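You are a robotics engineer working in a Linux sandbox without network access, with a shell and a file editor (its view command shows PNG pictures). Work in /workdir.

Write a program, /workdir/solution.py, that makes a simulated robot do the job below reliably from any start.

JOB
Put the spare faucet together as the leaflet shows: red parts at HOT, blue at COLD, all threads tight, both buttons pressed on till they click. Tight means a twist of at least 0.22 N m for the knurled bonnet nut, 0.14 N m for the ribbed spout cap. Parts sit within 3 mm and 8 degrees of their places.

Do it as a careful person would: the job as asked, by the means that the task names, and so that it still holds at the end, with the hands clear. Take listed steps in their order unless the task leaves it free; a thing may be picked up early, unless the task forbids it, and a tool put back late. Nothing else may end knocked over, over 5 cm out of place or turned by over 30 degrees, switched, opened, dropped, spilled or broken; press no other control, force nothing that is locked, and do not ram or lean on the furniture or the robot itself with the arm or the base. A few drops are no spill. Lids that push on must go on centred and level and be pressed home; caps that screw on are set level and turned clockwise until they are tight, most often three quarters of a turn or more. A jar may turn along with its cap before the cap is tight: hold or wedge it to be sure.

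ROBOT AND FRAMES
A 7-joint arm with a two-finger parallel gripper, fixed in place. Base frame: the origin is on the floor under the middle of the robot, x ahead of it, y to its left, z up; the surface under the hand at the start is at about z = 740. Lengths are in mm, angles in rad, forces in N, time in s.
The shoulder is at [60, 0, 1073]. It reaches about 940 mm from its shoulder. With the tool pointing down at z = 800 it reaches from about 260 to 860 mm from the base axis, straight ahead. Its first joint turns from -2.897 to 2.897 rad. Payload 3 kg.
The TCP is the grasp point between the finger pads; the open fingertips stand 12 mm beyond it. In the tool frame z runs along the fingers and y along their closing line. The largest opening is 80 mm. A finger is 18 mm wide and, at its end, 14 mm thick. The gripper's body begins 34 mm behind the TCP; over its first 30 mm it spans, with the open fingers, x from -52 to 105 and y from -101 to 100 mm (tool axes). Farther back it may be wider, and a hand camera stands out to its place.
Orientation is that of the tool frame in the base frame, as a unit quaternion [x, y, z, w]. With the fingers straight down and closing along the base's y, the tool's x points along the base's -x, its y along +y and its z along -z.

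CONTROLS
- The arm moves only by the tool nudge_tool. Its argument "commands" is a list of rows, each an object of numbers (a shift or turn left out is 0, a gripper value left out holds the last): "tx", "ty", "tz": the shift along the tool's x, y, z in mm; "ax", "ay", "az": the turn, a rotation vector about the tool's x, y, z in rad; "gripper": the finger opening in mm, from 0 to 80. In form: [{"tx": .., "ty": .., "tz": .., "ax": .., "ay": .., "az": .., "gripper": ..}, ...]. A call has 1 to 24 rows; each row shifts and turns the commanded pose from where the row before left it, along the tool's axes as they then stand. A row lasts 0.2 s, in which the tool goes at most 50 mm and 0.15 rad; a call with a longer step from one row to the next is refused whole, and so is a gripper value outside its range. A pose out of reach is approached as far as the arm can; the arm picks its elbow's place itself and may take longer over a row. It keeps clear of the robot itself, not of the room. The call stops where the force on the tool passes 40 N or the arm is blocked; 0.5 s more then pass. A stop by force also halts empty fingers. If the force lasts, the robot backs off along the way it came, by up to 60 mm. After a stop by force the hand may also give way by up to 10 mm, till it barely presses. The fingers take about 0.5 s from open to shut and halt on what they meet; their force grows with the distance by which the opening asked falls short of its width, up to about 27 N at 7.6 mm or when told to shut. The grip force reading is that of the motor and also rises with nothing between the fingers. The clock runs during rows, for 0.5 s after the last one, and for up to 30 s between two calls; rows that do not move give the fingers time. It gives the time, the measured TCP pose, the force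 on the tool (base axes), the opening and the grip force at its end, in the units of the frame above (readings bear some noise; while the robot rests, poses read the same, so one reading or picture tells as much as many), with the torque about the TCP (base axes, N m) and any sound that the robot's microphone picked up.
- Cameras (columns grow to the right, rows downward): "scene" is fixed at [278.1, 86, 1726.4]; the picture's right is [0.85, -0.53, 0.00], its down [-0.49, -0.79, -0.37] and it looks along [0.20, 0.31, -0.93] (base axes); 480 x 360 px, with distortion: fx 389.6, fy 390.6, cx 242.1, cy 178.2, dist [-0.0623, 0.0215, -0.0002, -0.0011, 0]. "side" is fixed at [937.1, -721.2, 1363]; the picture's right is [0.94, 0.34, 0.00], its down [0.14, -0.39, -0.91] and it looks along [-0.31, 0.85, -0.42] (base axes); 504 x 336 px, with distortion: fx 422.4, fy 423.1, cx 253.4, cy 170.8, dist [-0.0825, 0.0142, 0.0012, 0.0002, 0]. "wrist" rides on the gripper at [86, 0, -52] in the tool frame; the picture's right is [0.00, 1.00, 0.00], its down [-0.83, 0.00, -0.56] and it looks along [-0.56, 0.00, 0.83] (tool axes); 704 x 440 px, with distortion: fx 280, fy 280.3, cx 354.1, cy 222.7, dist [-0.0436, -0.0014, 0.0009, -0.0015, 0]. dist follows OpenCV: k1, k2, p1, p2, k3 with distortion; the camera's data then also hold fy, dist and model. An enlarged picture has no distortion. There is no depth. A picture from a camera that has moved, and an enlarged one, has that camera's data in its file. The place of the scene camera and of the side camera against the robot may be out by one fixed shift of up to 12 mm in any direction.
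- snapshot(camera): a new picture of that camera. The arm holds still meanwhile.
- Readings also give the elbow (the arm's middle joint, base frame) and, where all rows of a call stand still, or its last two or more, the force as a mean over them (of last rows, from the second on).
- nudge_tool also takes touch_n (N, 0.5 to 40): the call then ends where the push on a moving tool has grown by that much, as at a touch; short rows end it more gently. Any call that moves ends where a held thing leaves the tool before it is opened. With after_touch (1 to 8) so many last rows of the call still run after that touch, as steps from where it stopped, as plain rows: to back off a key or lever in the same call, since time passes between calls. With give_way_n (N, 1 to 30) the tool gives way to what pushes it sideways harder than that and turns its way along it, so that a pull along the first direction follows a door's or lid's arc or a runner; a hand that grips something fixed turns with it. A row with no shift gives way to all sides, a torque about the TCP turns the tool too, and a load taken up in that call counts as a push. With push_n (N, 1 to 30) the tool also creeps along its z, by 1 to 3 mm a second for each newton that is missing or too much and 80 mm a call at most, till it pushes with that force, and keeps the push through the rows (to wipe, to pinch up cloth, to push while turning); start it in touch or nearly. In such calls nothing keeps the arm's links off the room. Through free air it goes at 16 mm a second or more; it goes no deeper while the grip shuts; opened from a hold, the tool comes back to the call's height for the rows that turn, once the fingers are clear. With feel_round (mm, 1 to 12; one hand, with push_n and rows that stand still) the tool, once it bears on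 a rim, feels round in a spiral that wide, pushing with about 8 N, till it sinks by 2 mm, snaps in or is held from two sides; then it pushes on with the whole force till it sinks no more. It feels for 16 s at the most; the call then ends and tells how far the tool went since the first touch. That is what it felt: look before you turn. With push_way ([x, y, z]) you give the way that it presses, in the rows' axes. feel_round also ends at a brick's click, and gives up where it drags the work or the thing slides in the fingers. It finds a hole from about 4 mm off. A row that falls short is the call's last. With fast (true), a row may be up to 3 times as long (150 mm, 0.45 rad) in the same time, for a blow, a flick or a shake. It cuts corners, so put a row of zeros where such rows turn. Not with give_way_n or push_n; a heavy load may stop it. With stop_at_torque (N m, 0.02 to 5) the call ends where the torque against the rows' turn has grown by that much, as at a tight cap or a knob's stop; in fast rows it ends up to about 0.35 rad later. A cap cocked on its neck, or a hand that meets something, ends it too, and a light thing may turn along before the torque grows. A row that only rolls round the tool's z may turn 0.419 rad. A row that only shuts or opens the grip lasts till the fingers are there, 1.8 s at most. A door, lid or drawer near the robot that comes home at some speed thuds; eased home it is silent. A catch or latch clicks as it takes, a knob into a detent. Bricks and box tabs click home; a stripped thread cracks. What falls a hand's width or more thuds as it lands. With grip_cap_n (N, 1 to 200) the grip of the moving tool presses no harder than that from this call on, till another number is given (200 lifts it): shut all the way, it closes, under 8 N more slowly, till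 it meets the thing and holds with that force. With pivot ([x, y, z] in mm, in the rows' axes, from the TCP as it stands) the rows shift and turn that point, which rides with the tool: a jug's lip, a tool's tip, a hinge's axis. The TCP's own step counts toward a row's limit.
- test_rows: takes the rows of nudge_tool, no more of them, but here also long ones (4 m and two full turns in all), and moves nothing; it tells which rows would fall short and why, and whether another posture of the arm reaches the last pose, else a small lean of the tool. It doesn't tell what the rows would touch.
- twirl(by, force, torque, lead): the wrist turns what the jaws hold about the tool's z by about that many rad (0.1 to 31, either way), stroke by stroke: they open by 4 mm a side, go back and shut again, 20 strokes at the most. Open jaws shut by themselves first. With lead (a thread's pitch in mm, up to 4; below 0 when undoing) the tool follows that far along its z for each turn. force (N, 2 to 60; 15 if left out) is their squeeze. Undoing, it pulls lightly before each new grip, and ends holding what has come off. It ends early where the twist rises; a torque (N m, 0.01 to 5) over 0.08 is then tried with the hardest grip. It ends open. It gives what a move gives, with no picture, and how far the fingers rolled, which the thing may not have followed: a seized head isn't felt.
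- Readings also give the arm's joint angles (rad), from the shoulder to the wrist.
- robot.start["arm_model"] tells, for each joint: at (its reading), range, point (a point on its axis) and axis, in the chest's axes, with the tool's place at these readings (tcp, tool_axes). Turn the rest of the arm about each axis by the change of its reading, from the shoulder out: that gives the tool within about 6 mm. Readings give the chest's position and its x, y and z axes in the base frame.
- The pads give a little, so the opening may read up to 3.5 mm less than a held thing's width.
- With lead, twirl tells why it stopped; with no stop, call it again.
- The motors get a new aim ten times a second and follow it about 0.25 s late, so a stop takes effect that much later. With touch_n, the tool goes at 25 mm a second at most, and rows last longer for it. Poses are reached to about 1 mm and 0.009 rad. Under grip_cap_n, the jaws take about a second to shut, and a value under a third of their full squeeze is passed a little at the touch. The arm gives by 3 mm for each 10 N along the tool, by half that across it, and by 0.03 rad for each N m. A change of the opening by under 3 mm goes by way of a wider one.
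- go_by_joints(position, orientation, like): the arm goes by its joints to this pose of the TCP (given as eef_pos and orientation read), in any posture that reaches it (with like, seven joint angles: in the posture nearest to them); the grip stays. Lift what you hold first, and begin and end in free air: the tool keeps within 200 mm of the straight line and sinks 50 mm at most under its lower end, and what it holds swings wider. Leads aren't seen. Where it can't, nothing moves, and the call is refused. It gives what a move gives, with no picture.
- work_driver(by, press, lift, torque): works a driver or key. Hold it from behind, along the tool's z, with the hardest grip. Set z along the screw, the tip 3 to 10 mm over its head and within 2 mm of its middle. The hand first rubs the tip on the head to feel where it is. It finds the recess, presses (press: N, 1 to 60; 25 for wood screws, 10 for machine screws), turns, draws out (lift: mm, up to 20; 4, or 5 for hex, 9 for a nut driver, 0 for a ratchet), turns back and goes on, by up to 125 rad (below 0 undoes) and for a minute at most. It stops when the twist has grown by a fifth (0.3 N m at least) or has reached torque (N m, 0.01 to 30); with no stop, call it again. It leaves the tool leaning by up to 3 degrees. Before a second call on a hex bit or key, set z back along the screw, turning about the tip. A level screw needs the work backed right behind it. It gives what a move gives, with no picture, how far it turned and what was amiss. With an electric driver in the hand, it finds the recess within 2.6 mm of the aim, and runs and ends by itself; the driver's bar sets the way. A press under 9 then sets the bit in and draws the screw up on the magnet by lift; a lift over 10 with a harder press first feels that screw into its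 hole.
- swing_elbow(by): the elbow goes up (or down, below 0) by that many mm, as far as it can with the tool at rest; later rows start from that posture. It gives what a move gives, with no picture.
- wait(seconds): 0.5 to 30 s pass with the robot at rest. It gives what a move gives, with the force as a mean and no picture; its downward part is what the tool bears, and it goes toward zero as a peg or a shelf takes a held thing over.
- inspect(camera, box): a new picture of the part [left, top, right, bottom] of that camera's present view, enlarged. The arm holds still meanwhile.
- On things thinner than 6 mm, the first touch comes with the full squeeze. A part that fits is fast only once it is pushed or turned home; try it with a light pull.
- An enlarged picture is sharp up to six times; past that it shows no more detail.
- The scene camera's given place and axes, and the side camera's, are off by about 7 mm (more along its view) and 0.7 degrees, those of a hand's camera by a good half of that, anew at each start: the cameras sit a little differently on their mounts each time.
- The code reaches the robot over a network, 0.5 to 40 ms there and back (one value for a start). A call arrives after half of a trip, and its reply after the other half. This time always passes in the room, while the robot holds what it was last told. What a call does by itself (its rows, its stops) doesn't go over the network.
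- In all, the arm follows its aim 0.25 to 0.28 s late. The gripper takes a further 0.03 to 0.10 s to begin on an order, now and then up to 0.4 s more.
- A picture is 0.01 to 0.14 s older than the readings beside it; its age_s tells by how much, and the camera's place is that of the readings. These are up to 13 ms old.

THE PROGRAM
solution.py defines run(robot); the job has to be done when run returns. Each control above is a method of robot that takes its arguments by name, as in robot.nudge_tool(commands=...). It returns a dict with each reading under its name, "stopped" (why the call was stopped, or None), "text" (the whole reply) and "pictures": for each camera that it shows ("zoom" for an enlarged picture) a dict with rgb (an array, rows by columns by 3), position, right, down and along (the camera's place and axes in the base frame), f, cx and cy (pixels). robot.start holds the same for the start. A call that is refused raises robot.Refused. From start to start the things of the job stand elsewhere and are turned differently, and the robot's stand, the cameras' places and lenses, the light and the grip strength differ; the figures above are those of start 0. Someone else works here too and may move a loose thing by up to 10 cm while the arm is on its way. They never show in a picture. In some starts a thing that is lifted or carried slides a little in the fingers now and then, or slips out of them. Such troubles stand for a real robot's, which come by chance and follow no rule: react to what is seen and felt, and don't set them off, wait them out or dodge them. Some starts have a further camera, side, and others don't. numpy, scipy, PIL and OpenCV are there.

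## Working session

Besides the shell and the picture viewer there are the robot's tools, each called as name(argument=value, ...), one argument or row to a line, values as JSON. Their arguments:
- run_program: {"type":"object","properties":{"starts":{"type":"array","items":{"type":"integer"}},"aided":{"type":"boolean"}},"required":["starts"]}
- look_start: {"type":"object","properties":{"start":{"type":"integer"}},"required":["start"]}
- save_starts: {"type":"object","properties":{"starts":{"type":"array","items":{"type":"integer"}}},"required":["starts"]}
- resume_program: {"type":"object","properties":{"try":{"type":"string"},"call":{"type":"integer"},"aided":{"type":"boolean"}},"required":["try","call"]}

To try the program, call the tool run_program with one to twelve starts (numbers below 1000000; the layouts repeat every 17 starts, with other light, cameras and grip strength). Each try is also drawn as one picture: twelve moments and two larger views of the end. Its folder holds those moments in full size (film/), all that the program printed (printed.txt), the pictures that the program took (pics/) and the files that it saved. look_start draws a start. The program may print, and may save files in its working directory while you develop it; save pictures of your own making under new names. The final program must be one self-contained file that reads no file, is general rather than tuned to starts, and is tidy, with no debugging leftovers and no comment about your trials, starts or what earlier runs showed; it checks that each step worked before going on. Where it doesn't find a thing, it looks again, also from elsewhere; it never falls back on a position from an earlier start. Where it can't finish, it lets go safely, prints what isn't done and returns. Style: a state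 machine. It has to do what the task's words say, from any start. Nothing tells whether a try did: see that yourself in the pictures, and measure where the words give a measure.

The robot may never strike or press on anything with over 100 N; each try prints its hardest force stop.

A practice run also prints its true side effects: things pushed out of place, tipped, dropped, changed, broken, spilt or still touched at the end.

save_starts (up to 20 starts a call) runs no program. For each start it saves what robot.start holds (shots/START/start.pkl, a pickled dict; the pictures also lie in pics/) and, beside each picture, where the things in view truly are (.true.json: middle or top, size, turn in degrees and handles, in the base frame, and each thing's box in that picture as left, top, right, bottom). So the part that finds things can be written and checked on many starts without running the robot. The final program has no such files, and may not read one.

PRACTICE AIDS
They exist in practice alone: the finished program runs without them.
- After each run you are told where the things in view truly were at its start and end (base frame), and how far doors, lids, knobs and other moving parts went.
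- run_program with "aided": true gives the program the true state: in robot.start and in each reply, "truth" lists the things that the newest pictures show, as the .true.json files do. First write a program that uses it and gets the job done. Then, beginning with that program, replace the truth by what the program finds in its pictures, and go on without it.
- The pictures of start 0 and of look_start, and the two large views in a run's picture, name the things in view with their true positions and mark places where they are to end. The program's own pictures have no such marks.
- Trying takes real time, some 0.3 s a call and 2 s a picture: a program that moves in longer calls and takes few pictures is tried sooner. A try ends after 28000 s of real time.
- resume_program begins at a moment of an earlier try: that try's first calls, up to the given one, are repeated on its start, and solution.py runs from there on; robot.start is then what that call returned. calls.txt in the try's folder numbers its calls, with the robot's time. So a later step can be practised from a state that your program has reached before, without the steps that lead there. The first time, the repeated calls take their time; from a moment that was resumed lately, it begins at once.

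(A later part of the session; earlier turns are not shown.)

```bash
cd /workdir; ls; wc -l src/*; cat dev/build.sh; cat dev/lg.sh; ls runs | tail -20; df -h . | tail -1
```

```text
__pycache__
dev
pics
runs
shots
solution.py
src
start0
view
    97 src/10_core.py
   147 src/20_shapes.py
   125 src/25_parts.py
   279 src/30_view.py
   225 src/40_arm.py
   171 src/50_room.py
   346 src/60_find.py
   411 src/65_bench.py
   552 src/70_job.py
  2353 total
#!/bin/bash
cd /workdir; cat src/[0-9]*.py > solution.py; for f in "$@"; do cat $f >> solution.py; done; python3 -m py_compile solution.py && wc -l solution.py
#!/bin/bash
# compact log
grep -v "^    t\|^  pic\|^   stock" runs/$1/log.txt | sed "s/'size': \[[^]]*\], //; s/'foot_top_z'/z/; s/'yaw'/y/; s/'tilt'/t/; s/  */ /g" | awk '/^[A-Z_]+ /{ if ($1=="CHOOSE") printf "\n%s", $0; else printf " %s", $1; next} {printf "%s", $0}' | sed 's/=> part [a-z ]*//g; s/again [a-z ]*/ag/g'; echo
025_start12
025_start15
025_start16
025_start5
026_start14
026_start3
026_start6
026_start9
027_start12
027_start14
027_start15
027_start3
027_start5
027_start6
028_start14
028_start16
028_start2
028_start5
028_start6
028_start8
/dev/vda        252G  4.8G   77G   6% /
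```

```bash
cd /workdir; cat src/70_job.py
```

```text
# ------------------------------------------------------------------- the job

class State(Enum):
    FIND_FAUCET = auto()
    SURVEY = auto()
    CALIBRATE = auto()
    CHOOSE = auto()
    SEARCH = auto()
    LOCATE = auto()
    PLAN = auto()
    DRAG = auto()
    APPROACH = auto()
    GRASP = auto()
    PARK = auto()
    CARRY = auto()
    INSERT = auto()
    CHECK = auto()
    RETAKE = auto()
    SCREW = auto()
    PRESS = auto()
    NEXT_STEP = auto()
    AIM_SPOUT = auto()
    RECOVER = auto()
    WITHDRAW = auto()
    DONE = auto()


HOT, MIDDLE, COLD = 1, 0, -1
POSTS = {HOT: "HOT", MIDDLE: "middle", COLD: "COLD"}
LEAFLET = [(RUBBER_SEAT, HOT), (RUBBER_SEAT, COLD), (CARTRIDGES[RED], HOT), (CARTRIDGES[BLUE], COLD),
           (BONNET_NUT, HOT), (BONNET_NUT, COLD), (CHROME_BELL, HOT), (CHROME_BELL, COLD),
           (ACRYLIC_KNOB, HOT), (ACRYLIC_KNOB, COLD), (BUTTONS[RED], HOT), (BUTTONS[BLUE], COLD),
           (BRASS_DIVERTER, MIDDLE), (NYLON_RING, MIDDLE), (SWING_SPOUT, MIDDLE), (SPOUT_CAP, MIDDLE)]
TIGHT = {BONNET_NUT: 0.22, SPOUT_CAP: 0.14}
THREAD_LEAD = 1.4
PATIENCE = {State.RECOVER: 10, State.INSERT: 8, State.DRAG: 6, State.AIM_SPOUT: 5}
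ENDURANCE = 40


class Job:
    """The state machine: each state is the method of the same name, and returns the next state."""

    def __init__(self, robot):
        self.robot, self.bench = robot, Bench(robot)
        self.arm = self.bench.arm
        self.steps = list(LEAFLET)
        self.hot_side, self.stems, self.overview, self.places = 1, {}, [], []
        self.part = self.grip = self.goal = self.lost_at = None
        self.holding = self.parks = False
        self.resume = State.FIND_FAUCET
        self.tries, self.faults = Counter(), []

    def run(self):
        state = self.resume
        while state is not State.DONE:
            self.tries[state] += 1
            try:
                state = getattr(self, state.name.lower())()
            except Exception as trouble:  # also a refused call, or pictures that make no sense
                print(f"{state.name}: {trouble}")
                state = State.DONE if state is State.WITHDRAW else State.RECOVER
            if self.tries[state] >= PATIENCE.get(state, ENDURANCE):
                state = State.WITHDRAW
        undone = self.faults + [f"{kind.name} on the {POSTS[post]} post" for kind, post in self.steps]
        print("Not done: " + "; ".join(undone) if undone else "The faucet is put together.")

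    @property
    def kind(self):
        return self.steps[0][0]

    @property
    def wanted(self):
        return Counter(kind for kind, _ in self.steps)

    def post(self, which):
        return self.bench.body @ pose((0, which * self.hot_side * VALVE_SPAN, 0))

    @property
    def seat(self):
        """The pose, on the table under this step's post, of the part as it has to be turned."""
        kind, which = self.steps[0]
        return self.post(which) @ spin(self.stems[which] if kind is ACRYLIC_KNOB else np.pi)

    @property
    def load(self):
        return carry(self.grip.held, self.part.kind.shape.hull)

    # ---- getting to know the table

    def find_faucet(self):
        bench, arm, sightings = self.bench, self.arm, []
        bench.go(raised(arm.aim, max(0, TABLE + 330 - arm.aim[2, 3])))
        for name in ("scene", "wrist"):
            picture = self.robot.snapshot(camera=name)["pictures"][name]
            camera = arm.camera if name == "wrist" else Camera()
            camera.balance(picture["rgb"])
            sightings.append(spot_body(View(picture, camera)))
        sightings = sorted((sighting for sighting in sightings if sighting[1] > 0.03), key=lambda s: -s[1])
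        if not sightings:
            bench.go(tool_pose(SHOULDER + 420 * level(bearing(arm.aim[:3, 3]) / 2), attitude(arm.aim)[1]))
            raise Trouble("the faucet is not in sight")
        bench.body = sightings[(self.tries[State.FIND_FAUCET] - 1) % len(sightings)][0]
        bench.view_from_above(carry(bench.body, (-70, 0, 0)), 400, squarely=4)
        view = arm.snapshot()
        arm.camera.balance(view.rgb)
        body, self.hot_side = body_by_dots(arm.look(carry(bench.body, 30 * UP), 150), bench.body)
        if body is None:
            raise Trouble("the faucet's red and blue dots are not where it seemed to be")
        bench.body = body
        self.overview = [view]
        bench.draw_chart(self.overview)
        return State.SURVEY

    def survey(self):
        self.resume = State.SURVEY
        self.overview += self.bench.survey()
        self.bench.draw_chart(self.overview)
        return State.CALIBRATE

    def calibrate(self):
        bench, views = self.bench, []
        self.resume = State.CALIBRATE if self.tries[State.CALIBRATE] % 2 else State.FIND_FAUCET
        tops = [carry(self.post(which), VALVE_TOP * UP) for which in (HOT, COLD)]
        for turn, slant in ((2.6, 0.05), (1.2, 0.45), (0, 0.85), (-1.1, 0.45)):
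            if bench.view_about(carry(bench.body, (-20, 0, 45)), 200, bench.ahead + turn, slant):
                views += [self.arm.look(top - 20 * UP - 18 * bench.body[:3, 0], 48) for top in tops]
        for top in tops:
            views += bench.look_round(top, 150, 30, 0.55)
        if len(views) < 6:
            raise Trouble("there is no room to look at the faucet")
        bench.body = calibrate(views, bench.body, self.hot_side)
        if likeness(views, BODY, bench.body) < 0.5:
            raise Trouble("the close pictures of the faucet do not agree")
        bench.draw_chart(self.overview)
        bench.room.clutter = bench.chart.tiles()
        bench.take_stock(self.overview[1:], self.wanted)
        self.overview.clear()
        return State.CHOOSE

    # ---- getting hold of a part

    def choose(self):
        self.resume = State.CHOOSE
        self.bench.unwind()
        parts = [part for part in self.bench.loose if part.kind is self.kind]
        if not parts or self.lost_at is not None:
            return State.SEARCH
        self.part = max(parts, key=lambda part: self.bench.trust(part) - 0.1 * part.tilt)
        return State.LOCATE

    def search(self):
        """Looks where a part went missing; else over more and more of the table, and then into its nooks."""
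        bench = self.bench
        if self.lost_at is not None:
            place, self.lost_at = self.lost_at, None
            self.rummage(place, self.part.kind, 150, 0.2)
            return State.CHOOSE
        while self.places:
            self.rummage(self.places.pop(0), self.kind, 90, 0.4)
            if any(part.kind is self.kind and bench.convinces(part) for part in bench.loose):
                return State.CHOOSE
        spouts = [part for part in bench.loose if part.kind is SWING_SPOUT]
        if bench.surveys == 1 and spouts and not self.tries[State.PLAN]:
            self.part, self.places = spouts[0], [spouts[0].middle, spouts[0].frame[:3, 3]]
            return State.LOCATE
        if bench.surveys == 3:
            print(f"SEARCH: no {self.kind.name} is to be found")
            return State.WITHDRAW
        bench.surveys += 1
        views = bench.survey(320 + 80 * bench.surveys, 240 - 20 * bench.surveys)
        bench.draw_chart(views, bench.chart)
        bench.take_stock(views, self.wanted, self.kind)
        self.places = bench.hiding_places()
        return State.CHOOSE

    def rummage(self, place, kind, radius, slant):
        """Takes stock afresh round a place, with an eye for one kind of part."""
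        views = self.bench.look_round(np.array([*place[:2], self.bench.floor]), 150 + radius, radius, slant)
        self.bench.take_stock(views, self.wanted, kind)

    def lose_part(self):
        self.bench.loose.remove(self.part)
        self.lost_at = self.part.middle
        return State.SEARCH

    def locate(self):
        """Makes sure of a part, and of how it lies, from close by."""
        bench, part = self.bench, self.part
        size, others = part.kind.shape.size, bench.things(part)
        views = bench.look_round(part.middle, 150 + size, size + 14, 0.42)
        if distance_to(bench.chart.walls()[:1], part.middle[None], 150) < 150:
            bench.draw_chart([self.arm.snapshot()], bench.chart)
        seen = find_again(views, part, bench.floor, others)
        if not bench.convinces(seen):
            bench.mirages.append(Part(part.kind, part.frame, seen.score))
            return self.lose_part()
        part.frame, part.score = seen.frame, seen.score
        if part.kind in CARTRIDGES.values():
            part.frame = quarter_turn(views, STEM, part.frame, others)
        return State.PLAN

    def plan(self):
        """Takes the part to fit it; or else to set it down handier; or else moves what is in its way."""
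        part = self.part
        neighbours = sorted((other for other in self.bench.loose if other is not part), key=part.gap_to)
        if not neighbours or part.gap_to(neighbours[0]) > 1.5 or neighbours[0].middle[2] < part.middle[2] + 5:
            planner = Planner(self.bench, part)
            self.grip = planner.to_fit(self.seat) if part.kind is self.kind else None
            self.parks = self.grip is None
            self.grip = self.grip or planner.to_park()
            if self.grip:
                return State.APPROACH
        if not neighbours or part.gap_to(neighbours[0]) > 45:
            return State.DRAG
        self.part = neighbours[0]
        return State.LOCATE

    def drag(self):
        """Draws a part that the fingers cannot get round toward the open, under one fingertip."""
        bench, arm, part = self.bench, self.arm, self.part
        choice = Planner(bench, part).to_drag()
        if choice is None:
            raise Trouble(f"there is no way to get at the {part.kind.name}")
        tool, shift = choice
        bench.travel(backed(tool, HOVER), gap=DRAG_OPENING)
        bench.go(backed(tool, 25), raised(tool, 5), step=15)
        arm.move(raised(tool, -8), step=1.5, touch_n=2.5)
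        arm.move(pose(shift) @ arm.aim, step=4, push_n=3, push_way=(-tool[2, :3]).tolist())
        bench.go(raised(arm.aim, 8), backed(raised(arm.aim, 8), HOVER), step=15)
        part.frame = pose(shift) @ part.frame
        return self.lose_part()

    def approach(self):
        bench, part = self.bench, self.part
        tool = self.grip.tool_at(part.frame)
        bench.travel(backed(tool, HOVER), gap=self.grip.opening)
        near = carry(self.grip.held, part.kind.shape.hull)
        bench.go(backed(tool, FINGERTIP + 8 - near[abs(near[:, 0]) < 25, 2].min()), step=20, settle=1)
        view, others = self.look_at(part.kind, part.frame), bench.things(part)
        seen = swept([view], part.kind, part.frame, patch(9.0, 0.7), others)
        seen.frame = fit([view], part.kind.shape, seen.frame, ON_TABLE, 1.5, others)
        there = (edge_share(view, *seen.thing, others) or 0) > 0.35
        if there and np.linalg.norm(np.cross(seen.middle - part.middle, unit(part.middle - view.eye))) < 2.2:
            return State.GRASP
        bench.go(backed(tool, HOVER))
        return self.lose_part()

    def close_on(self, tool):
        """Goes gently along the fingers to a pose, and shuts them on the part."""
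        arm, name = self.arm, self.part.kind.name
        arm.trim(backed(tool, (tool[:3, 3] - arm.tool[:3, 3]) @ tool[:3, 2]), within=1.0)
        if not arm.move(tool, step=4, touch_n=5):
            arm.trim(tool)
        if np.linalg.norm(arm.tool[:3, 3] - tool[:3, 3]) > 2.5:
            raise Trouble(f"the fingers met something beside the {name}")
        arm.grip(0)
        if abs(arm.gap + 1 - self.grip.width) > 3.5:
            raise Trouble(f"the fingers did not close on the {name}")
        self.holding = True

    def grasp(self):
        bench, part, grip = self.bench, self.part, self.grip
        tool = raised(grip.tool_at(part.frame), TABLE - bench.floor)
        bench.bad_grasps.append(tool)
        self.close_on(tool)
        bench.bad_grasps.pop()
        bench.loose.remove(part)
        view = self.look_at(part.kind, part.frame)
        held = inverse(view.tool) @ part.frame
        held = pose((0, -carry(held, carry(inverse(grip.held), np.zeros(3)))[1], 0)) @ held
        grip.held = inverse(view.tool) @ fit([view], part.kind.shape, view.tool @ held, JUST_TAKEN, 2.0,
                                             bench.things(), axes=backed(view.tool, -PAD_MIDDLE))
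        bench.go(backed(tool, 10), backed(tool, HOVER), step=20)
        self.check_hold()
        return State.PARK if self.parks else State.CARRY

    def check_hold(self):
        if not self.arm.squeezes:
            raise Trouble(f"the {self.part.kind.name} has slipped out of the fingers")

    def look_at(self, kind, frame):
        """A close picture of a part; of the spout, of its hub and the tube next to it."""
        if kind is SWING_SPOUT:
            return self.arm.look(carry(frame, (10, 0, 18)), 42)
        return self.arm.look(carry(frame, kind.shape.middle), kind.shape.size + 8)

    def look_in_hand(self):
        """Sees how far the part has slid in the fingers; None if it cannot be made out there."""
        kind, grip = self.part.kind, self.grip
        self.check_hold()
        view = self.look_at(kind, self.arm.tool @ grip.held)
        before = view.tool @ grip.held
        now = find_in_hand(view, kind, before, self.bench.things())
        if now is None:
            return None
        self.part.frame, grip.held = now, inverse(view.tool) @ now
        return np.linalg.norm(carry(now, kind.shape.hull) - carry(before, kind.shape.hull), axis=1).max()

    def let_go(self, distance):
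        self.arm.release()
        self.holding = False
        self.bench.go(backed(self.arm.aim, 8), backed(self.arm.aim, distance), step=20, settle=1)

    def set_down(self):
        """Sets the held part down in the open, as upright as the hand can; returns its pose there."""
        bench, planner = self.bench, Planner(self.bench, self.part)
        goals = (planner.parking(self.grip, rank)[0] for rank in range(len(RIGHTING_SHARES)))
        goal = next((goal for goal in goals if goal is not None), None)
        if goal is None:
            raise Trouble(f"there is no free place for the {self.part.kind.name}")
        tool = raised(self.grip.tool_at(goal), TABLE - bench.floor)
        bench.travel(backed(tool, HOVER), self.load)
        bench.go(raised(tool, 15), step=15)
        self.arm.move(tool, step=2, touch_n=3)
        self.let_go(HOVER)
        return goal

    def park(self):
        bench, part = self.bench, self.part
        self.look_in_hand()
        part.frame = goal = self.set_down()
        bench.parkings += 1
        if part.tilt < 0.6:
            upright = swing(goal[:3, :3] @ part.kind.up, UP) @ pose(turn=goal[:3, :3])
            part.frame = laid(part.kind.shape, upright, np.array([*part.middle[:2], bench.floor]))
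        bench.loose.append(part)
        self.rummage(part.middle, part.kind, 60 + part.kind.shape.size, 0.25)
        return State.CHOOSE

    # ---- putting it on

    def carry(self):
        self.goal = Planner(self.bench, self.part).seating(self.grip, self.seat)[0]
        if self.goal is None or lean_of(self.grip.tool_at(self.goal)) > 0.45:
            return State.PARK
        self.bench.travel(self.tool_over(self.kind.meets + 30), self.load)
        self.bench.go(self.tool_over(self.kind.meets + 12), step=10)
        slid = self.look_in_hand()
        return State.PARK if slid is None else State.CARRY if slid > 4 else State.INSERT

    def tool_over(self, height):
        """The tool pose that has the held part on its post's axis at this height."""
        return self.grip.tool_at(raised(self.goal, height))

    @property
    def depth(self):
        """The height of the held part's underside over the table."""
        return (self.arm.tool @ self.grip.held)[2, 3] - self.bench.floor

    def insert(self):
        """Lowers the part onto its post; where it bears on a rim, feels round for the way in."""
        arm, kind, held = self.arm, self.kind, self.grip.held
        arm.clicked = False
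        self.bench.go(self.tool_over(kind.meets + 4), step=5)
        arm.trim(self.tool_over(kind.meets + 4), within=0.5)
        arm.move(self.tool_over(max(kind.lands, kind.entered - 8) - 2), step=2.5, touch_n=6)
        down = (-held[:3, 2]).tolist()
        if self.depth > kind.entered and arm.squeezes:
            arm.nudge([{}] * 3, push_n=8, feel_round=3, push_way=down)
        if self.depth > kind.entered and arm.squeezes and kind is ACRYLIC_KNOB:
            turns = np.outer(np.repeat([0.06, -0.06, 0.06, -0.06, 0.06], [2, 4, 6, 8, 4]), held[:3, 2])
            arm.nudge([dict(zip(("ax", "ay", "az"), turn)) for turn in turns.tolist()],
                      push_n=6, push_way=down, pivot=held[:3, 3].tolist())
        if self.depth > kind.entered:
            arm.move(raised(arm.aim, kind.lands - 2 - self.depth), step=2.5, touch_n=6)
        if self.depth > kind.entered and arm.squeezes:
            self.bench.go(raised(arm.aim, kind.meets + 30 - self.depth), step=10)
            print(f"INSERT: the {kind.name} did not go on")
            return State.CARRY if self.tries[State.INSERT] % 2 else State.PARK
        self.resume = State.CHECK
        self.let_go(45)
        return State.CHECK

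    def height_seen(self):
        """The height at which new pictures show this step's part on its post, or None if they don't."""
        bench, kind = self.bench, self.kind
        frame = raised(self.goal, kind.home)
        views = [] if kind is RUBBER_SEAT else [self.look_at(kind, frame)]
        self.part = find_on_post(views, kind, frame, bench.things())
        if self.part.score < SURE:
            middle = carry(frame, kind.shape.middle * UP)
            views = bench.look_round(middle, 185, min(kind.shape.size + 15, 50), 0.1 if kind is RUBBER_SEAT else 0.45)
            self.part = find_on_post(views, kind, frame, bench.things())
        return self.part.frame[2, 3] - bench.floor if self.part.score > SURE - 0.1 else None

    def check(self):
        """Sees whether the part is on its post and has gone down as far as it should."""
        height = self.height_seen()
        if height is None:
            print(f"CHECK: the {self.kind.name} is not on its post")
            self.lost_at = self.seat[:3, 3]
            return State.SEARCH
        if height > self.kind.lands + 2:
            print(f"CHECK: the {self.kind.name} sits too high")
            return State.RETAKE
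        if self.kind in TIGHT:
            return State.SCREW
        return State.PRESS if self.kind in BUTTONS.values() else State.NEXT_STEP

    def retake(self):
        """Takes a part that is stuck on its post, and draws it off."""
        bench, arm = self.bench, self.arm
        tool = raised(self.grip.tool_at(self.part.frame), TABLE - bench.floor)
        bench.travel(backed(tool, HOVER), gap=self.grip.width + 14)
        self.close_on(tool)
        bench.go(self.tool_over(self.kind.meets + 30), step=5)
        return State.CARRY

    def screw(self):
        """Turns the nut or cap down, stroke by stroke, then tightens it slowly against the torque reading."""
        bench, arm, kind = self.bench, self.arm, self.kind
        hold, foot = kind.holds[0], self.seat[:3, 3] * (1, 1, 0) + TABLE * UP

        def tool(twist, height):
            return tool_pose(foot + (height + hold.at[2] + PAD_MIDDLE) * UP, bearing(foot) + twist)

        def turn(angle, step, torque):
            row = {"az": step, "tz": step * THREAD_LEAD / (2 * np.pi)}
            stopped = arm.nudge([row] * int(angle / step), stop_at_torque=torque)
            arm.grip(hold.width + 9)
            if stopped and "torque" not in stopped:
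                raise Trouble(f"the {kind.name} could not be turned ({stopped})")
            return bool(stopped)

        def take(height):
            back = attitude(tool(first, height))[1] - attitude(arm.aim)[1]
            count = int(np.ceil(abs(back) / 0.4))
            arm.nudge([{"az": float(-back / count)} for _ in range(count)])
            bench.go(tool(first, height), step=10)
            arm.trim(tool(first, height))
            arm.grip(0)
            if abs(arm.gap + 1 - hold.width) > 3.5:
                raise Trouble(f"the {kind.name} is not on its post")

        twists = np.arange(*TWIST_RANGE, 0.15)[1:]
        clear = [in_reach(at) and bench.room.clearance([at], hold.width + 9, bench.things()) > 1
                 for at in (tool(twist, kind.home) for twist in twists)]
        last, first = twists[blobs_of(np.array([clear]))[0][[0, -1], 1]]
        bench.travel(tool(first, kind.lands + 45), gap=hold.width + 9)
        height = np.clip(self.part.frame[2, 3] - bench.floor, kind.home, kind.lands)
        for _ in range(int(40 / (first - last))):
            take(height)
            if turn(first - last, 0.3, 0.11) and height < kind.home + 2.2:
                break
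            height = max(height - (first - twist_of(arm.tool)) * THREAD_LEAD / (2 * np.pi), kind.home)
        reached = 0.0
        for torque in (0.3, 0.3, 0.26, 0.235, TIGHT[kind] + 0.02):
            if reached <= torque:
                take(kind.home)
                reached = max(reached, torque * turn(0.73, 0.03, torque))
        bench.go(backed(arm.aim, 45), step=20, settle=1)
        return self.judge(reached >= TIGHT[kind], "is not tight")

    def press(self):
        """Presses the button on with the shut fingertips till it clicks."""
        bench, arm, kind = self.bench, self.arm, self.kind
        top = self.seat[:3, 3] * (1, 1, 0) + (TABLE + kind.home + 14 + FINGERTIP) * UP
        tools = [tool_pose(top, bearing(top) + twist) for twist in np.arange(*TWIST_RANGE, 0.25)]
        tool = best_of([(bench.turning(tool), tool) for tool in tools if in_reach(tool)],
                       lambda tool: bench.room.clearance([raised(tool, 8)], 0, bench.things()))
        bench.travel(raised(tool, 35), gap=0)
        for force in (25, 34):
            bench.go(raised(tool, 7), step=10)
            arm.trim(raised(tool, 7))
            arm.move(raised(tool, -14), step=1, touch_n=force)
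            if arm.clicked:
                break
        bench.go(raised(tool, 35), step=10)
        arm.grip(40)
        return self.judge(arm.clicked, "did not click")

    def judge(self, felt, fault):
        """Goes on if the part was felt to go home and is seen there; else tries again, and at last notes the fault."""
        height = self.height_seen()
        if not felt or height is None or height > self.kind.home + 2.2:
            if self.tries[State.SCREW] + self.tries[State.PRESS] < 3:
                return State.CHECK
            self.faults.append(f"the {self.kind.name} on the {POSTS[self.steps[0][1]]} post {fault}")
        return State.NEXT_STEP

    def next_step(self):
        bench = self.bench
        if self.kind is BONNET_NUT:
            stem = raised(self.post(self.steps[0][1]), CARTRIDGES[RED].home)
            views = bench.look_round(carry(stem, STEM.middle), 135, 18, 0.5)
            self.stems[self.steps[0][1]] = heading(quarter_turn(views, STEM, stem, ())[:3, 0]) - bench.ahead
        bench.fitted.append(Part(self.kind, raised(self.goal, self.kind.home)))
        self.steps.pop(0)
        self.tries, self.places, self.goal, bench.surveys, bench.parkings = Counter(), [], None, 0, 0
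        return State.CHOOSE if self.steps else State.AIM_SPOUT

    def aim_spout(self):
        """Swings the spout back to the labels' side if it has turned along with its cap."""
        bench, arm = self.bench, self.arm
        self.resume = State.AIM_SPOUT
        self.part = next(part for part in bench.fitted if part.kind is SWING_SPOUT)
        home = raised(self.post(MIDDLE) @ spin(np.pi), SWING_SPOUT.home)
        bench.view_from_above(carry(home, (40, 0, 30)), 260)
        self.part.frame = find_swung(arm.snapshot(), home, bench.things(self.part))
        swung = turn_of(inverse(home) @ self.part.frame)[2]
        if abs(swung) < 0.02:
            return State.WITHDRAW
        planner = Planner(bench, self.part)
        self.grip = best_of([(cost + planner.awkwardness(grasp), grasp)
                             for cost, grasp in grasps_of(self.part, TUBE_HOLDS[-2])
                             if in_reach(grasp.tool_at(home))], planner.room_for_hand)
        if self.grip is None:
            raise Trouble("there is no way to take the spout")
        bench.travel(backed(self.grip.tool_at(self.part.frame), HOVER), gap=self.grip.opening)
        self.close_on(self.grip.tool_at(self.part.frame))
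        self.holding = False
        bench.go(*(self.grip.tool_at(home @ spin(np.sign(swung) * angle))
                   for angle in spaced(0, abs(swung), 0.04)[::-1]), settle=1)
        arm.trim(self.grip.tool_at(home))
        self.let_go(HOVER)
        return State.AIM_SPOUT

    # ---- when something goes wrong, and at the end

    def recover(self):
        """Frees the hand, sees whether it still holds its part, and takes the job up from there."""
        arm = self.arm
        arm.call("wait", seconds=0.5)
        if self.holding and not arm.squeezes:
            self.holding, self.lost_at, self.resume = False, arm.tool[:3, 3], State.CHOOSE
            if self.goal is not None and np.linalg.norm((arm.tool - self.goal)[:2, 3]) < 25:
                self.lost_at, self.resume = None, State.CHECK
        if not self.holding:
            arm.release()
        arm.move(backed(arm.aim, np.clip(TABLE + 170 - arm.tool[2, 3], 1, 100)), step=5, touch_n=15)
        if self.bench.chart:
            self.bench.unwind(self.load if self.holding else NO_POINTS)
        return State.PARK if self.holding else self.resume

    def withdraw(self):
        """Sets down what the hand may still hold, and takes the hand out of the way."""
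        arm = self.arm
        if self.holding:
            with suppress(Trouble):
                self.set_down()
        if self.holding:
            arm.move(raised(arm.aim, TABLE - arm.aim[2, 3]), step=4, touch_n=3)
            self.let_go(HOVER)
        if self.bench.chart:
            self.bench.view_from_above(carry(self.bench.body, (-120, 0, 0)), 380)
        return State.DONE


def run(robot):
    Job(robot).run()
```

```bash
cd /workdir; cat src/65_bench.py
```

```text
# ----------------------------------------------------------------- the bench

class Trouble(Exception):
    """A move or a check went wrong; the message tells how."""


class Bench:
    """The arm among the things on the table: what is known of them, and how to get about."""

    def __init__(self, robot):
        self.arm, self.room = Arm(robot), Room()
        self.body, self.chart = None, None
        self.leaflets, self.rest = [], []
        self.loose, self.fitted = [], []
        self.mirages, self.bad_grasps = [], []
        self.surveys = self.parkings = 0

    @property
    def floor(self):
        """The height of the table as the hand camera sees it."""
        return self.body[2, 3]

    @property
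    def ahead(self):
        return heading(self.body[:3, 0])

    @property
    def open_place(self):
        """A place in front of the faucet where the hand can turn freely."""
        place = carry(self.body, (-120, 0, 0))
        return place + level(bearing(place)) * max(0, 450 - np.linalg.norm((place - SHOULDER)[:2]))

    def things(self, without=None):
        parts = [part.thing for part in self.fitted + self.loose if part is not without]
        return [(BODY, self.body), *self.rest, *parts]

    def turning(self, tool):
        """How far the wrist has to turn to get to a pose."""
        return abs(twist_of(tool) - twist_of(self.arm.aim))

    def travel(self, goal, load=NO_POINTS, gap=None):
        """Goes to a pose through free air, no higher and no further round than it must."""
        start, width, things = self.arm.aim, max(self.arm.gap, gap or 0), self.things()
        middle, routes = self.open_place, [(0.0, [goal])]
        for extra in (0, 30, 60, 100, 160):
            height = max(start[2, 3], goal[2, 3]) + extra
            up, over = (backed(tool, (tool[2, 3] - height) / min(tool[2, 2], -0.7)) for tool in (start, goal))
            routes.append((0.5 + extra / 80, [up, over, goal]))
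            for share in (0, 1):
                turns = [pose((*middle[:2], height)) @ spin(share * wrap(bearing(middle) - bearing(tool[:3, 3])))
                         @ pose(turn=tool[:3, :3]) for tool in (up, over)]
                routes.append((2 + extra / 80, [up, *turns, over, goal]))

        def clearance(route):
            path = [tool for a, b in zip([start, *route], route) for tool in glide(a, b, 15.0, 0.15)]
            path = list(dropwhile(lambda tool: not in_reach(tool, slack=1) or backs_out(tool), path))
            if not all(in_reach(tool, slack=1) for tool in path):
                return -np.inf
            return self.room.clearance([raised(tool, -8) for tool in path], width, things, load, least=-1) + 1

        def backs_out(tool):
            change = inverse(start) @ tool
            return np.allclose(change, pose(np.clip(change[2, 3], -35, 0) * UP), atol=0.05)

        route = best_of(routes, clearance)
        if route is None:
            raise Trouble("there is no clear way for the hand")
        self.go(*route, step=30 if len(load) else 45, gap=gap, settle=1)
        if self.arm.contortion > 0.45:
            self.arm.call("swing_elbow", by=300)

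    def unwind(self, load=NO_POINTS):
        """Gives a contorted arm its plain posture back, high over the table."""
        if self.arm.contortion > 1.1:
            toward = bearing(carry(self.body, (0, -250, 0)))
            plain = tool_pose(SHOULDER + 430 * level(toward), toward)
            with suppress(Trouble):
                self.travel(plain, load)
            if self.arm.tool[2, 3] > TABLE + 120:
                self.arm.call("go_by_joints", position=plain[:3, 3].tolist(), like=[toward, -0.3, 0, 2.4, 0, 1.1, 0],
                              orientation=Rotation.from_matrix(plain[:3, :3]).as_quat().tolist())
                self.arm.aim = self.arm.tool

    def go(self, *goals, **options):
        """A move that nothing should stop."""
        stopped = self.arm.move(*goals, **options)
        if np.linalg.norm(self.arm.tool[:3, 3] - goals[-1][:3, 3]) > 2.5:
            self.arm.aim = self.arm.tool
        if stopped or mismatch(self.arm.tool, goals[-1]) > 13:
            raise Trouble(f"a move fell short ({stopped or 'out of reach'})")

    def view_from(self, target, distance, wishes):
        """Takes the camera to the best of some (cost, yaw, slant) views of a target; tells if one was clear."""
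        tools = [(cost, vantage(target, distance, yaw, slant)) for cost, yaw, slant in wishes]
        tool = best_of([(cost + 0.5 * self.turning(tool), tool) for cost, tool in tools if in_reach(tool, slack=-1)],
                       lambda tool: self.room.clearance([raised(tool, -15)], 80, self.things()) - 3)
        if tool is not None:
            self.travel(tool, gap=80)
        return tool is not None

    def view_from_above(self, target, distance, squarely=0.0):
        """squarely: how much it matters that the picture lies along the table."""
        return self.view_from(target, distance, [(15 * slant + squarely * abs(np.sin(turn)), self.ahead + turn, slant)
                                                 for turn in np.arange(12) * np.pi / 6
                                                 for slant in (0.0, 0.15, 0.3, 0.5, 0.7)])

    def view_about(self, target, distance, yaw, slant):
        return self.view_from(target, distance, [(6 * abs(turn) + 20 * abs(more), yaw + turn, slant + more)
                                                 for turn in np.arange(-0.9, 1, 0.3) for more in (0, -0.15, 0.15)])

    def look_round(self, target, distance, radius, slant):
        """Pictures of a place from three sides; where there is no room for that, from any two."""
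        views = []
        for turn in (-1.3, 0.6, 2.5)[::1 if twist_of(self.arm.aim) < 0.6 else -1]:
            if self.view_about(target, distance, bearing(target) + turn, slant):
                views.append(self.arm.look(target, radius))
        for further in (20, 20, 60, 60, 130, 130):
            wishes = [(12 * abs(other - slant - 0.1), yaw, other)
                      for yaw, other in product(np.arange(18) * np.pi / 9, np.arange(7) * 0.15)
                      if all(angle_between(sight(yaw, other), target - view.eye) > slant for view in views)]
            if len(views) < 2 and self.view_from(target, distance + further, wishes):
                views.append(self.arm.look(target, radius))
        return views

    def survey(self, width=400.0, spacing=230.0):
        """Pictures of the table from above, to this width on both sides of the faucet."""
        low, high = np.maximum(self.chart.low + (110, 150), (-310, -width)), self.chart.high - 150
        ys = spaced(low[1], min(high[1], width), spacing)
        targets = [carry(self.body, (x, y, 0)) for row, x in enumerate(spaced(low[0], width - 340, spacing)[::-1])
                   for y in ys[::(-1) ** row]]
        return [self.arm.look(target, 155) for target in targets if self.view_from_above(target, 300, squarely=4)]

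    def draw_chart(self, views, earlier=None):
        self.chart = Chart(self.body, views, earlier)
        self.leaflets = self.chart.leaflets()
        self.room.furniture = self.chart.walls() + self.leaflets

    def trust(self, part):
        """A find's score, less the further it lies from the faucet, where other kits may be."""
        return part.score - np.interp(np.linalg.norm(part.middle - self.body[:3, 3]), (420, 540), (0, 0.2))

    def convinces(self, part):
        """Whether a close look is proof enough of a part; the longer the search has been, the less it takes."""
        return self.trust(part) > 0.56 - 0.05 * self.surveys

    def take_stock(self, views, wanted, sought=None):
        """Finds the wanted parts (a Counter of kinds) afresh in these views; the sought kind also if it has fallen."""
        if not views:
            return
        self.loose = [part for part in self.loose if not showing(views, *part.thing)]
        known = [(BODY, self.body), *self.leaflets, *(part.thing for part in self.fitted)]
        self.rest = find_rest(views, self.floor, known) or self.rest
        most = wanted + Counter([sought])
        mirages = [part for part in self.mirages if not self.convinces(part)]

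        def admit(finds):
            parts, self.loose = self.loose + finds, []
            for part in sorted(parts, key=self.trust, reverse=True):
                if (self.trust(part) > 0.35 and self.chart.spans(part.middle)
                        and sum(other.kind is part.kind for other in self.loose) < most[part.kind]
                        and sum(part.near(other) for other in mirages if other.kind is part.kind) < 2
                        and not any(part.near(other) or part.gap_to(other) < -2.5 for other in self.loose)):
                    self.loose.append(part)

        def sure():
            return [part for part in self.loose if self.trust(part) > 0.52]

        def missing():
            return wanted - Counter(part.kind for part in sure())

        if SWING_SPOUT in missing():
            admit([part for part in find_spout(views, self.floor, known) if part.score > 0.52])
        for aloft, fallen in product((False, True), repeat=2):
            others = known + self.rest + [part.thing for part in sure()]
            admit([part for kind in missing() if kind is not SWING_SPOUT and (kind is sought or not aloft + fallen)
                   for part in find_round(views, kind, self.chart, others, fallen, aloft)])
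        unseen = [box for box in self.room.clutter if not showing(views, *box)]
        self.room.clutter = unseen + self.chart.clutter(views, self.things() + self.leaflets)

    def hiding_places(self):
        """Where a part may have been overlooked: among the unexplained things, and beside the large ones."""
        places = [frame[:3, 3] for _, frame in self.room.clutter]
        places.sort(key=lambda place: np.linalg.norm(place - self.body[:3, 3]))
        places = [place for place in places if np.linalg.norm(place - self.body[:3, 3]) < 330 + 100 * self.surveys]
        for shape, frame in self.things()[::-1]:
            half = 0.7 * shape.size * np.eye(3)[np.ptp(shape.hull, axis=0).argmax()]
            places += [carry(frame, shape.middle + side * half) for side in (-1, 1) if shape.size > 50]
        return [place for k, place in enumerate(places)
                if all(np.linalg.norm((place - other)[:2]) > 40 for other in places[:k])]


# ---------------------------------------------------------- planning a grasp

HOVER = 70.0
DRAG_OPENING = 50
CELL = 12.0
RIGHTING_SHARES = (1, 0.94, 0.88, 0.82, 0.76, 0.7, 0)


@dataclass(eq=False)
class Grasp:
    """A way to take a part: its pose in the tool's frame, the width held, and the opening before."""
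    held: np.ndarray
    width: float
    opening: float

    def tool_at(self, frame):
        return frame @ inverse(self.held)


def lowest(tool, gap):
    """The heights of the lowest point of the fingers, and of the rest of the hand."""
    return (min(carry(tool, finger.hull)[:, 2].min() for finger in finger_shapes(round(gap))),
            carry(tool, hand_points())[:, 2].min())


def grasps_of(part, hold, turns=24, skews=(0.0,)):
    """(cost, grasp) pairs for one hold of a part: in so many turns about its axis, and so far askew to it."""
    at, axis = carry(part.frame, hold.at), part.frame[:3, :3] @ hold.axis
    upright = abs(axis[2]) > 0.99
    across = part.frame[:3, 1] if upright else unit(np.cross(UP, axis))
    depth = hold.depth if upright else min(hold.depth, 6.0)
    ground = max(TABLE, carry(part.frame, part.kind.shape.hull)[:, 2].min() - 0.3)
    deepest = max(at[2] + depth - FINGERTIP - 1.0 if abs(axis[2]) > 0.7 else 0, ground + 1.8)
    options = []
    for angle, skew, pitch in product(np.arange(turns) * 2 * np.pi / turns, skews, 0.095 * np.arange(-7, 10)):
        closing = unit(pose(turn=angle * axis)[:3, :3] @ across + skew * axis)
        if abs(closing[2]) > 0.52:
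            continue
        down = unit(closing[2] * closing - UP)
        tool = pose(at, np.array([np.cross(closing, down), closing, down]).T) @ pose(turn=(0, pitch, 0))
        tool = backed(tool, depth)
        for cost, wider in ((0.0, 14), (2.5, 7)) if in_reach(tool) and in_reach(backed(tool, HOVER)) else ():
            lift = max(deepest - lowest(tool, hold.width + wider)[0], 0)
            grasp = Grasp(inverse(pose(lift * down / down[2]) @ tool) @ part.frame, hold.width, hold.width + wider)
            if lift < 7:
                options.append((cost + hold.cost + 6 * abs(closing[2]) + 10 * abs(skew), grasp))
    return options


def lean_of(tool):
    return angle_between(tool[:3, 2], -UP)


class Planner:
    """Chooses how to take a part and how to hold the hand where it is to go."""

    def __init__(self, bench, part):
        self.bench, self.part, self.things = bench, part, bench.things(part)

    def awkwardness(self, grasp):
        """A cost for leaning and turning the hand, and for coming in as it did when a grasp failed."""
        tool = grasp.tool_at(self.part.frame)
        failures = sum(mismatch(tool, other) < 30 for other in self.bench.bad_grasps)
        return 3 * lean_of(tool) + 0.3 * self.bench.turning(tool) + (6 * failures if failures < 2 else np.inf)

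    def room_for_hand(self, grasp):
        tool = grasp.tool_at(self.part.frame)
        shut, spread = (np.concatenate([finger.skin for finger in finger_shapes(round(gap))])
                        for gap in (grasp.width, grasp.opening))
        if distance_to([self.part.thing], carry(tool, shut)) < -2:
            return -np.inf
        way_out = [backed(tool, distance) for distance in (0, 8, 20, 35, HOVER)]
        return min(self.bench.room.clearance(way_out, grasp.opening, self.things),
                   5 * (distance_to([self.part.thing], np.concatenate([carry(at, spread) for at in way_out])) - 1.5),
                   3 * (distance_to([self.part.thing], carry(tool, hand_points())) - 3))

    def room_for_part(self, grasp):
        tool, hull = grasp.tool_at(self.part.frame), self.part.kind.shape.hull
        load = [carry(backed(tool, distance) @ grasp.held, hull) for distance in (8, 20, 35, HOVER)]
        return 4 * distance_to(self.things, np.concatenate(load))

    def sight_to_take(self, grasp):
        """Counts a part that is hidden from the camera on the way in like a lack of room."""
        eye = carry(backed(grasp.tool_at(self.part.frame), 20), CAMERA_MOUNT[:3, 3])
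        points = carry(self.part.frame, self.part.kind.shape.hull[::9])
        hidden = np.any([shape.hides(carry(inverse(frame), points), carry(inverse(frame), eye))
                         for shape, frame in self.things], axis=0)
        return AMPLE - 8 * hidden.mean()

    def seating(self, grasp, seat):
        """The best turn of a seat (a pose on the table under a post) for this grasp, and the room there."""
        kind, twist = self.part.kind, twist_of(grasp.tool_at(self.part.frame))

        def room(frame):
            tools = [grasp.tool_at(raised(frame, height)) for height in (kind.entered, kind.meets + 30)]
            if not all(map(in_reach, tools)):
                return -np.inf
            return 4 * min(self.bench.room.clearance(tools, grasp.width + wider, self.things) for wider in (0, 8))

        frames = [seat @ spin(2 * np.pi * k / kind.ways) for k in range(kind.ways)]
        frame = best_of([(0.3 * abs(twist_of(grasp.tool_at(frame)) - twist), frame) for frame in frames], room)
        return frame, -np.inf if frame is None else room(frame)

    def to_fit(self, seat):
        """A grasp with which the part can go straight onto its seat, or None."""
        options, kind = [], self.part.kind
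        for cost, grasp in grasps_of(self.part, kind.holds[0], 8 if kind is ACRYLIC_KNOB else 24):
            lean = lean_of(grasp.tool_at(seat))
            if lean < 0.3 and self.part.tilt < 0.6:
                options.append((cost + 9 * lean + self.awkwardness(grasp), grasp))
        return best_of(options, self.room_for_hand, self.room_for_part, self.sight_to_take,
                       lambda grasp: self.seating(grasp, seat)[1])

    def rightings(self, grasp):
        """The (cost, tilt, drop) with which this grasp can set the part down, the best first.
        Leaving it as it lies costs more each time."""
        frame, kind = pose(turn=self.part.frame[:3, :3]), self.part.kind
        whole = turn_of(swing(frame[:3, :3] @ kind.up, UP))
        if self.part.tilt > 2.4:
            tool = grasp.tool_at(frame)
            whole = tool[:3, 1] * np.pi / 2 * np.sign(np.cross(tool[:3, 2], -UP) @ tool[:3, 1] + 1e-6)
        options = []
        for share in RIGHTING_SHARES:
            turn = pose(turn=share * whole) @ frame
            tool = grasp.tool_at(laid(kind.shape, turn, np.zeros(3)))
            tips, hand = lowest(tool, grasp.width + 8)
            drop, askew = max(1.8 - tips, 2 - hand, 0), (1 - share) * np.linalg.norm(whole)
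            cost = askew * (10 + 120 * askew) if share else min(20 + 20 * self.bench.parkings, 1 + 99 * askew)
            options.append((cost + drop * (0.8 + drop / 8) + 3 * lean_of(tool), turn, drop))
        return sorted(options, key=lambda option: option[0])

    @cached_property
    def space(self):
        """A coarse grid over the table: its corner in the faucet's frame, and the free room round each node."""
        bench = self.bench
        corner = np.array([*bench.chart.low - CELL, CELL / 2])
        nodes = lattice(*(np.arange(low, high, CELL) for low, high in zip(corner, (*bench.chart.high + 40, 170))))
        return corner, distances_to(self.things + bench.room.clutter + bench.room.furniture,
                                    carry(bench.body, nodes), 60)

    def roominess(self, places, points):
        """For each place, roughly the free room round some points that are shifted there."""
        corner, free = self.space
        nodes = np.round((carry(inverse(self.bench.body), places[:, None] + points) - corner) / CELL).astype(int)
        return free.flat[np.ravel_multi_index(nodes.T, free.shape, mode="clip")].min(0)

    @cached_property
    def open_places(self):
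        """Free places well inside the table's edges, and what it costs to take the part there."""
        chart = self.bench.chart
        places = carry(chart.body, lattice(np.arange(chart.low[0] + 60, 70, 20),
                                           np.arange(max(chart.low[1], -450), chart.high[1] - 90, 20), [0]))
        places = places.reshape(-1, 3)[self.roominess(places.reshape(-1, 3), np.zeros((1, 3))) > 24]
        stretch = np.maximum(abs(np.linalg.norm((places - SHOULDER)[:, :2], axis=1) - 500) - 70, 0)
        brink = sum(~chart.spans(places, margin) for margin in (80, 100, 120, 140))
        return places, np.linalg.norm(places - self.part.middle, axis=1) / 70 + stretch / 12 + brink

    def parking(self, grasp, rank=0):
        """The best pose at which this grasp can set the part down on the table, and the room there.
        A part that is left lying also needs room for the leaning hand that will stand it up."""
        kind, (_, turn, drop), (places, far) = self.part.kind, self.rightings(grasp)[rank], self.open_places
        options = []
        for yaw in np.arange(16) * np.pi / 8:
            part = Part(kind, raised(laid(kind.shape, spin(yaw) @ turn, np.zeros(3)), drop))
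            hull = carry(part.frame, kind.shape.hull[::len(kind.shape.hull) // 30])
            tools = [grasp.tool_at(part.frame)]
            if np.sin(part.tilt) > 0.7:
                tools.append(tool_pose(part.middle, heading(part.frame[:3, :3] @ kind.up) + np.pi, 0.5))
            round_part = self.roominess(places, hull) * self.bench.chart.spans(places[:, None] + hull, 30).all(1)
            round_hand = self.roominess(places, np.concatenate([carry(tool, hand_points()[::9]) for tool in tools]))
            costs = far + np.maximum(55 - round_part, 0) / 4 + np.maximum(25 - round_hand, 0) / 3 + 0.3 * abs(wrap(yaw))
            order = [k for k in np.argsort(costs) if round_part[k] > 12 and round_hand[k] > 4]
            options += [(costs[k] + 15 * (not in_reach(pose(places[k]) @ tools[-1], slack=-2)),
                         pose(places[k]) @ part.frame) for k in order[:12:3]]

        def room(frame):
            tools = [backed(grasp.tool_at(frame), distance) for distance in (0, 30, HOVER)]
            if not all(in_reach(tool, slack=-1) for tool in tools):
                return -np.inf
            return 1.25 * (self.bench.room.clearance(tools, grasp.width + 8, self.things, least=2) - 2)

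        frame = best_of(options, room)
        return frame, -np.inf if frame is None else room(frame)

    def to_park(self):
        """A grasp with which the part can be set down in the open, upright if that can be done; or None."""
        for turns, skews in ((24, [0.0]), (48, [-0.2, -0.1, 0.0, 0.1, 0.2])):
            options = [(cost + self.rightings(grasp)[0][0] + self.awkwardness(grasp), grasp)
                       for hold in self.part.kind.holds for cost, grasp in grasps_of(self.part, hold, turns, skews)]
            grasp = best_of(options, self.room_for_hand, self.room_for_part, lambda grasp: self.parking(grasp)[1])
            if grasp or len(options) > 300:
                return grasp
        return None

    def to_drag(self):
        """A tool pose with one fingertip on top of the part, and a shift that draws it toward the open; or None."""
        bench, hull = self.bench, carry(self.part.frame, self.part.kind.shape.hull)
        top = hull[hull[:, 2] > hull[:, 2].max() - 1].mean(0)
        others = self.things + bench.room.clutter + bench.room.furniture
        gap = min(distance_to(others, hull) - 1, 2)
        shifts = [(4 * abs(turn) + (60 - length) / 8, length * level(heading(bench.open_place - top) + turn))
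                  for turn in np.arange(-1.4, 1.5, 0.2) for length in (30, 45, 60)]
        shifts = [(cost, shift) for cost, shift in shifts if bench.chart.spans(top + 1.5 * shift)
                  and all(distance_to(others, hull + share * shift) > gap for share in np.linspace(0.1, 1, 10))]
        options = []
        for twist, lean, veer in product(np.arange(*TWIST_RANGE, 0.2), 0.15 * np.arange(6), (-0.5, 0, 0.5, np.pi)):
            tool = swing(-UP, sight(bearing(top) + veer, lean)) @ tool_pose((0, 0, 0), bearing(top) + twist)
            for finger in finger_shapes(DRAG_OPENING):
                tip = carry(tool, finger.hull)
                at = pose(top + UP - tip[tip[:, 2] < tip[:, 2].min() + 1].mean(0)) @ tool
                if in_reach(at) and bench.room.clearance([at, backed(at, HOVER)], DRAG_OPENING, self.things) > 0:
                    options += [(cost + 3 * lean, (at, shift)) for cost, shift in shifts if in_reach(pose(shift) @ at)]

        def room(choice):
            tools = [pose(share * choice[1]) @ choice[0] for share in (0, 0.3, 0.6, 1)]
            return 2 * bench.room.clearance([*tools, backed(choice[0], 25)], DRAG_OPENING, self.things)

        return best_of(options, room)
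```

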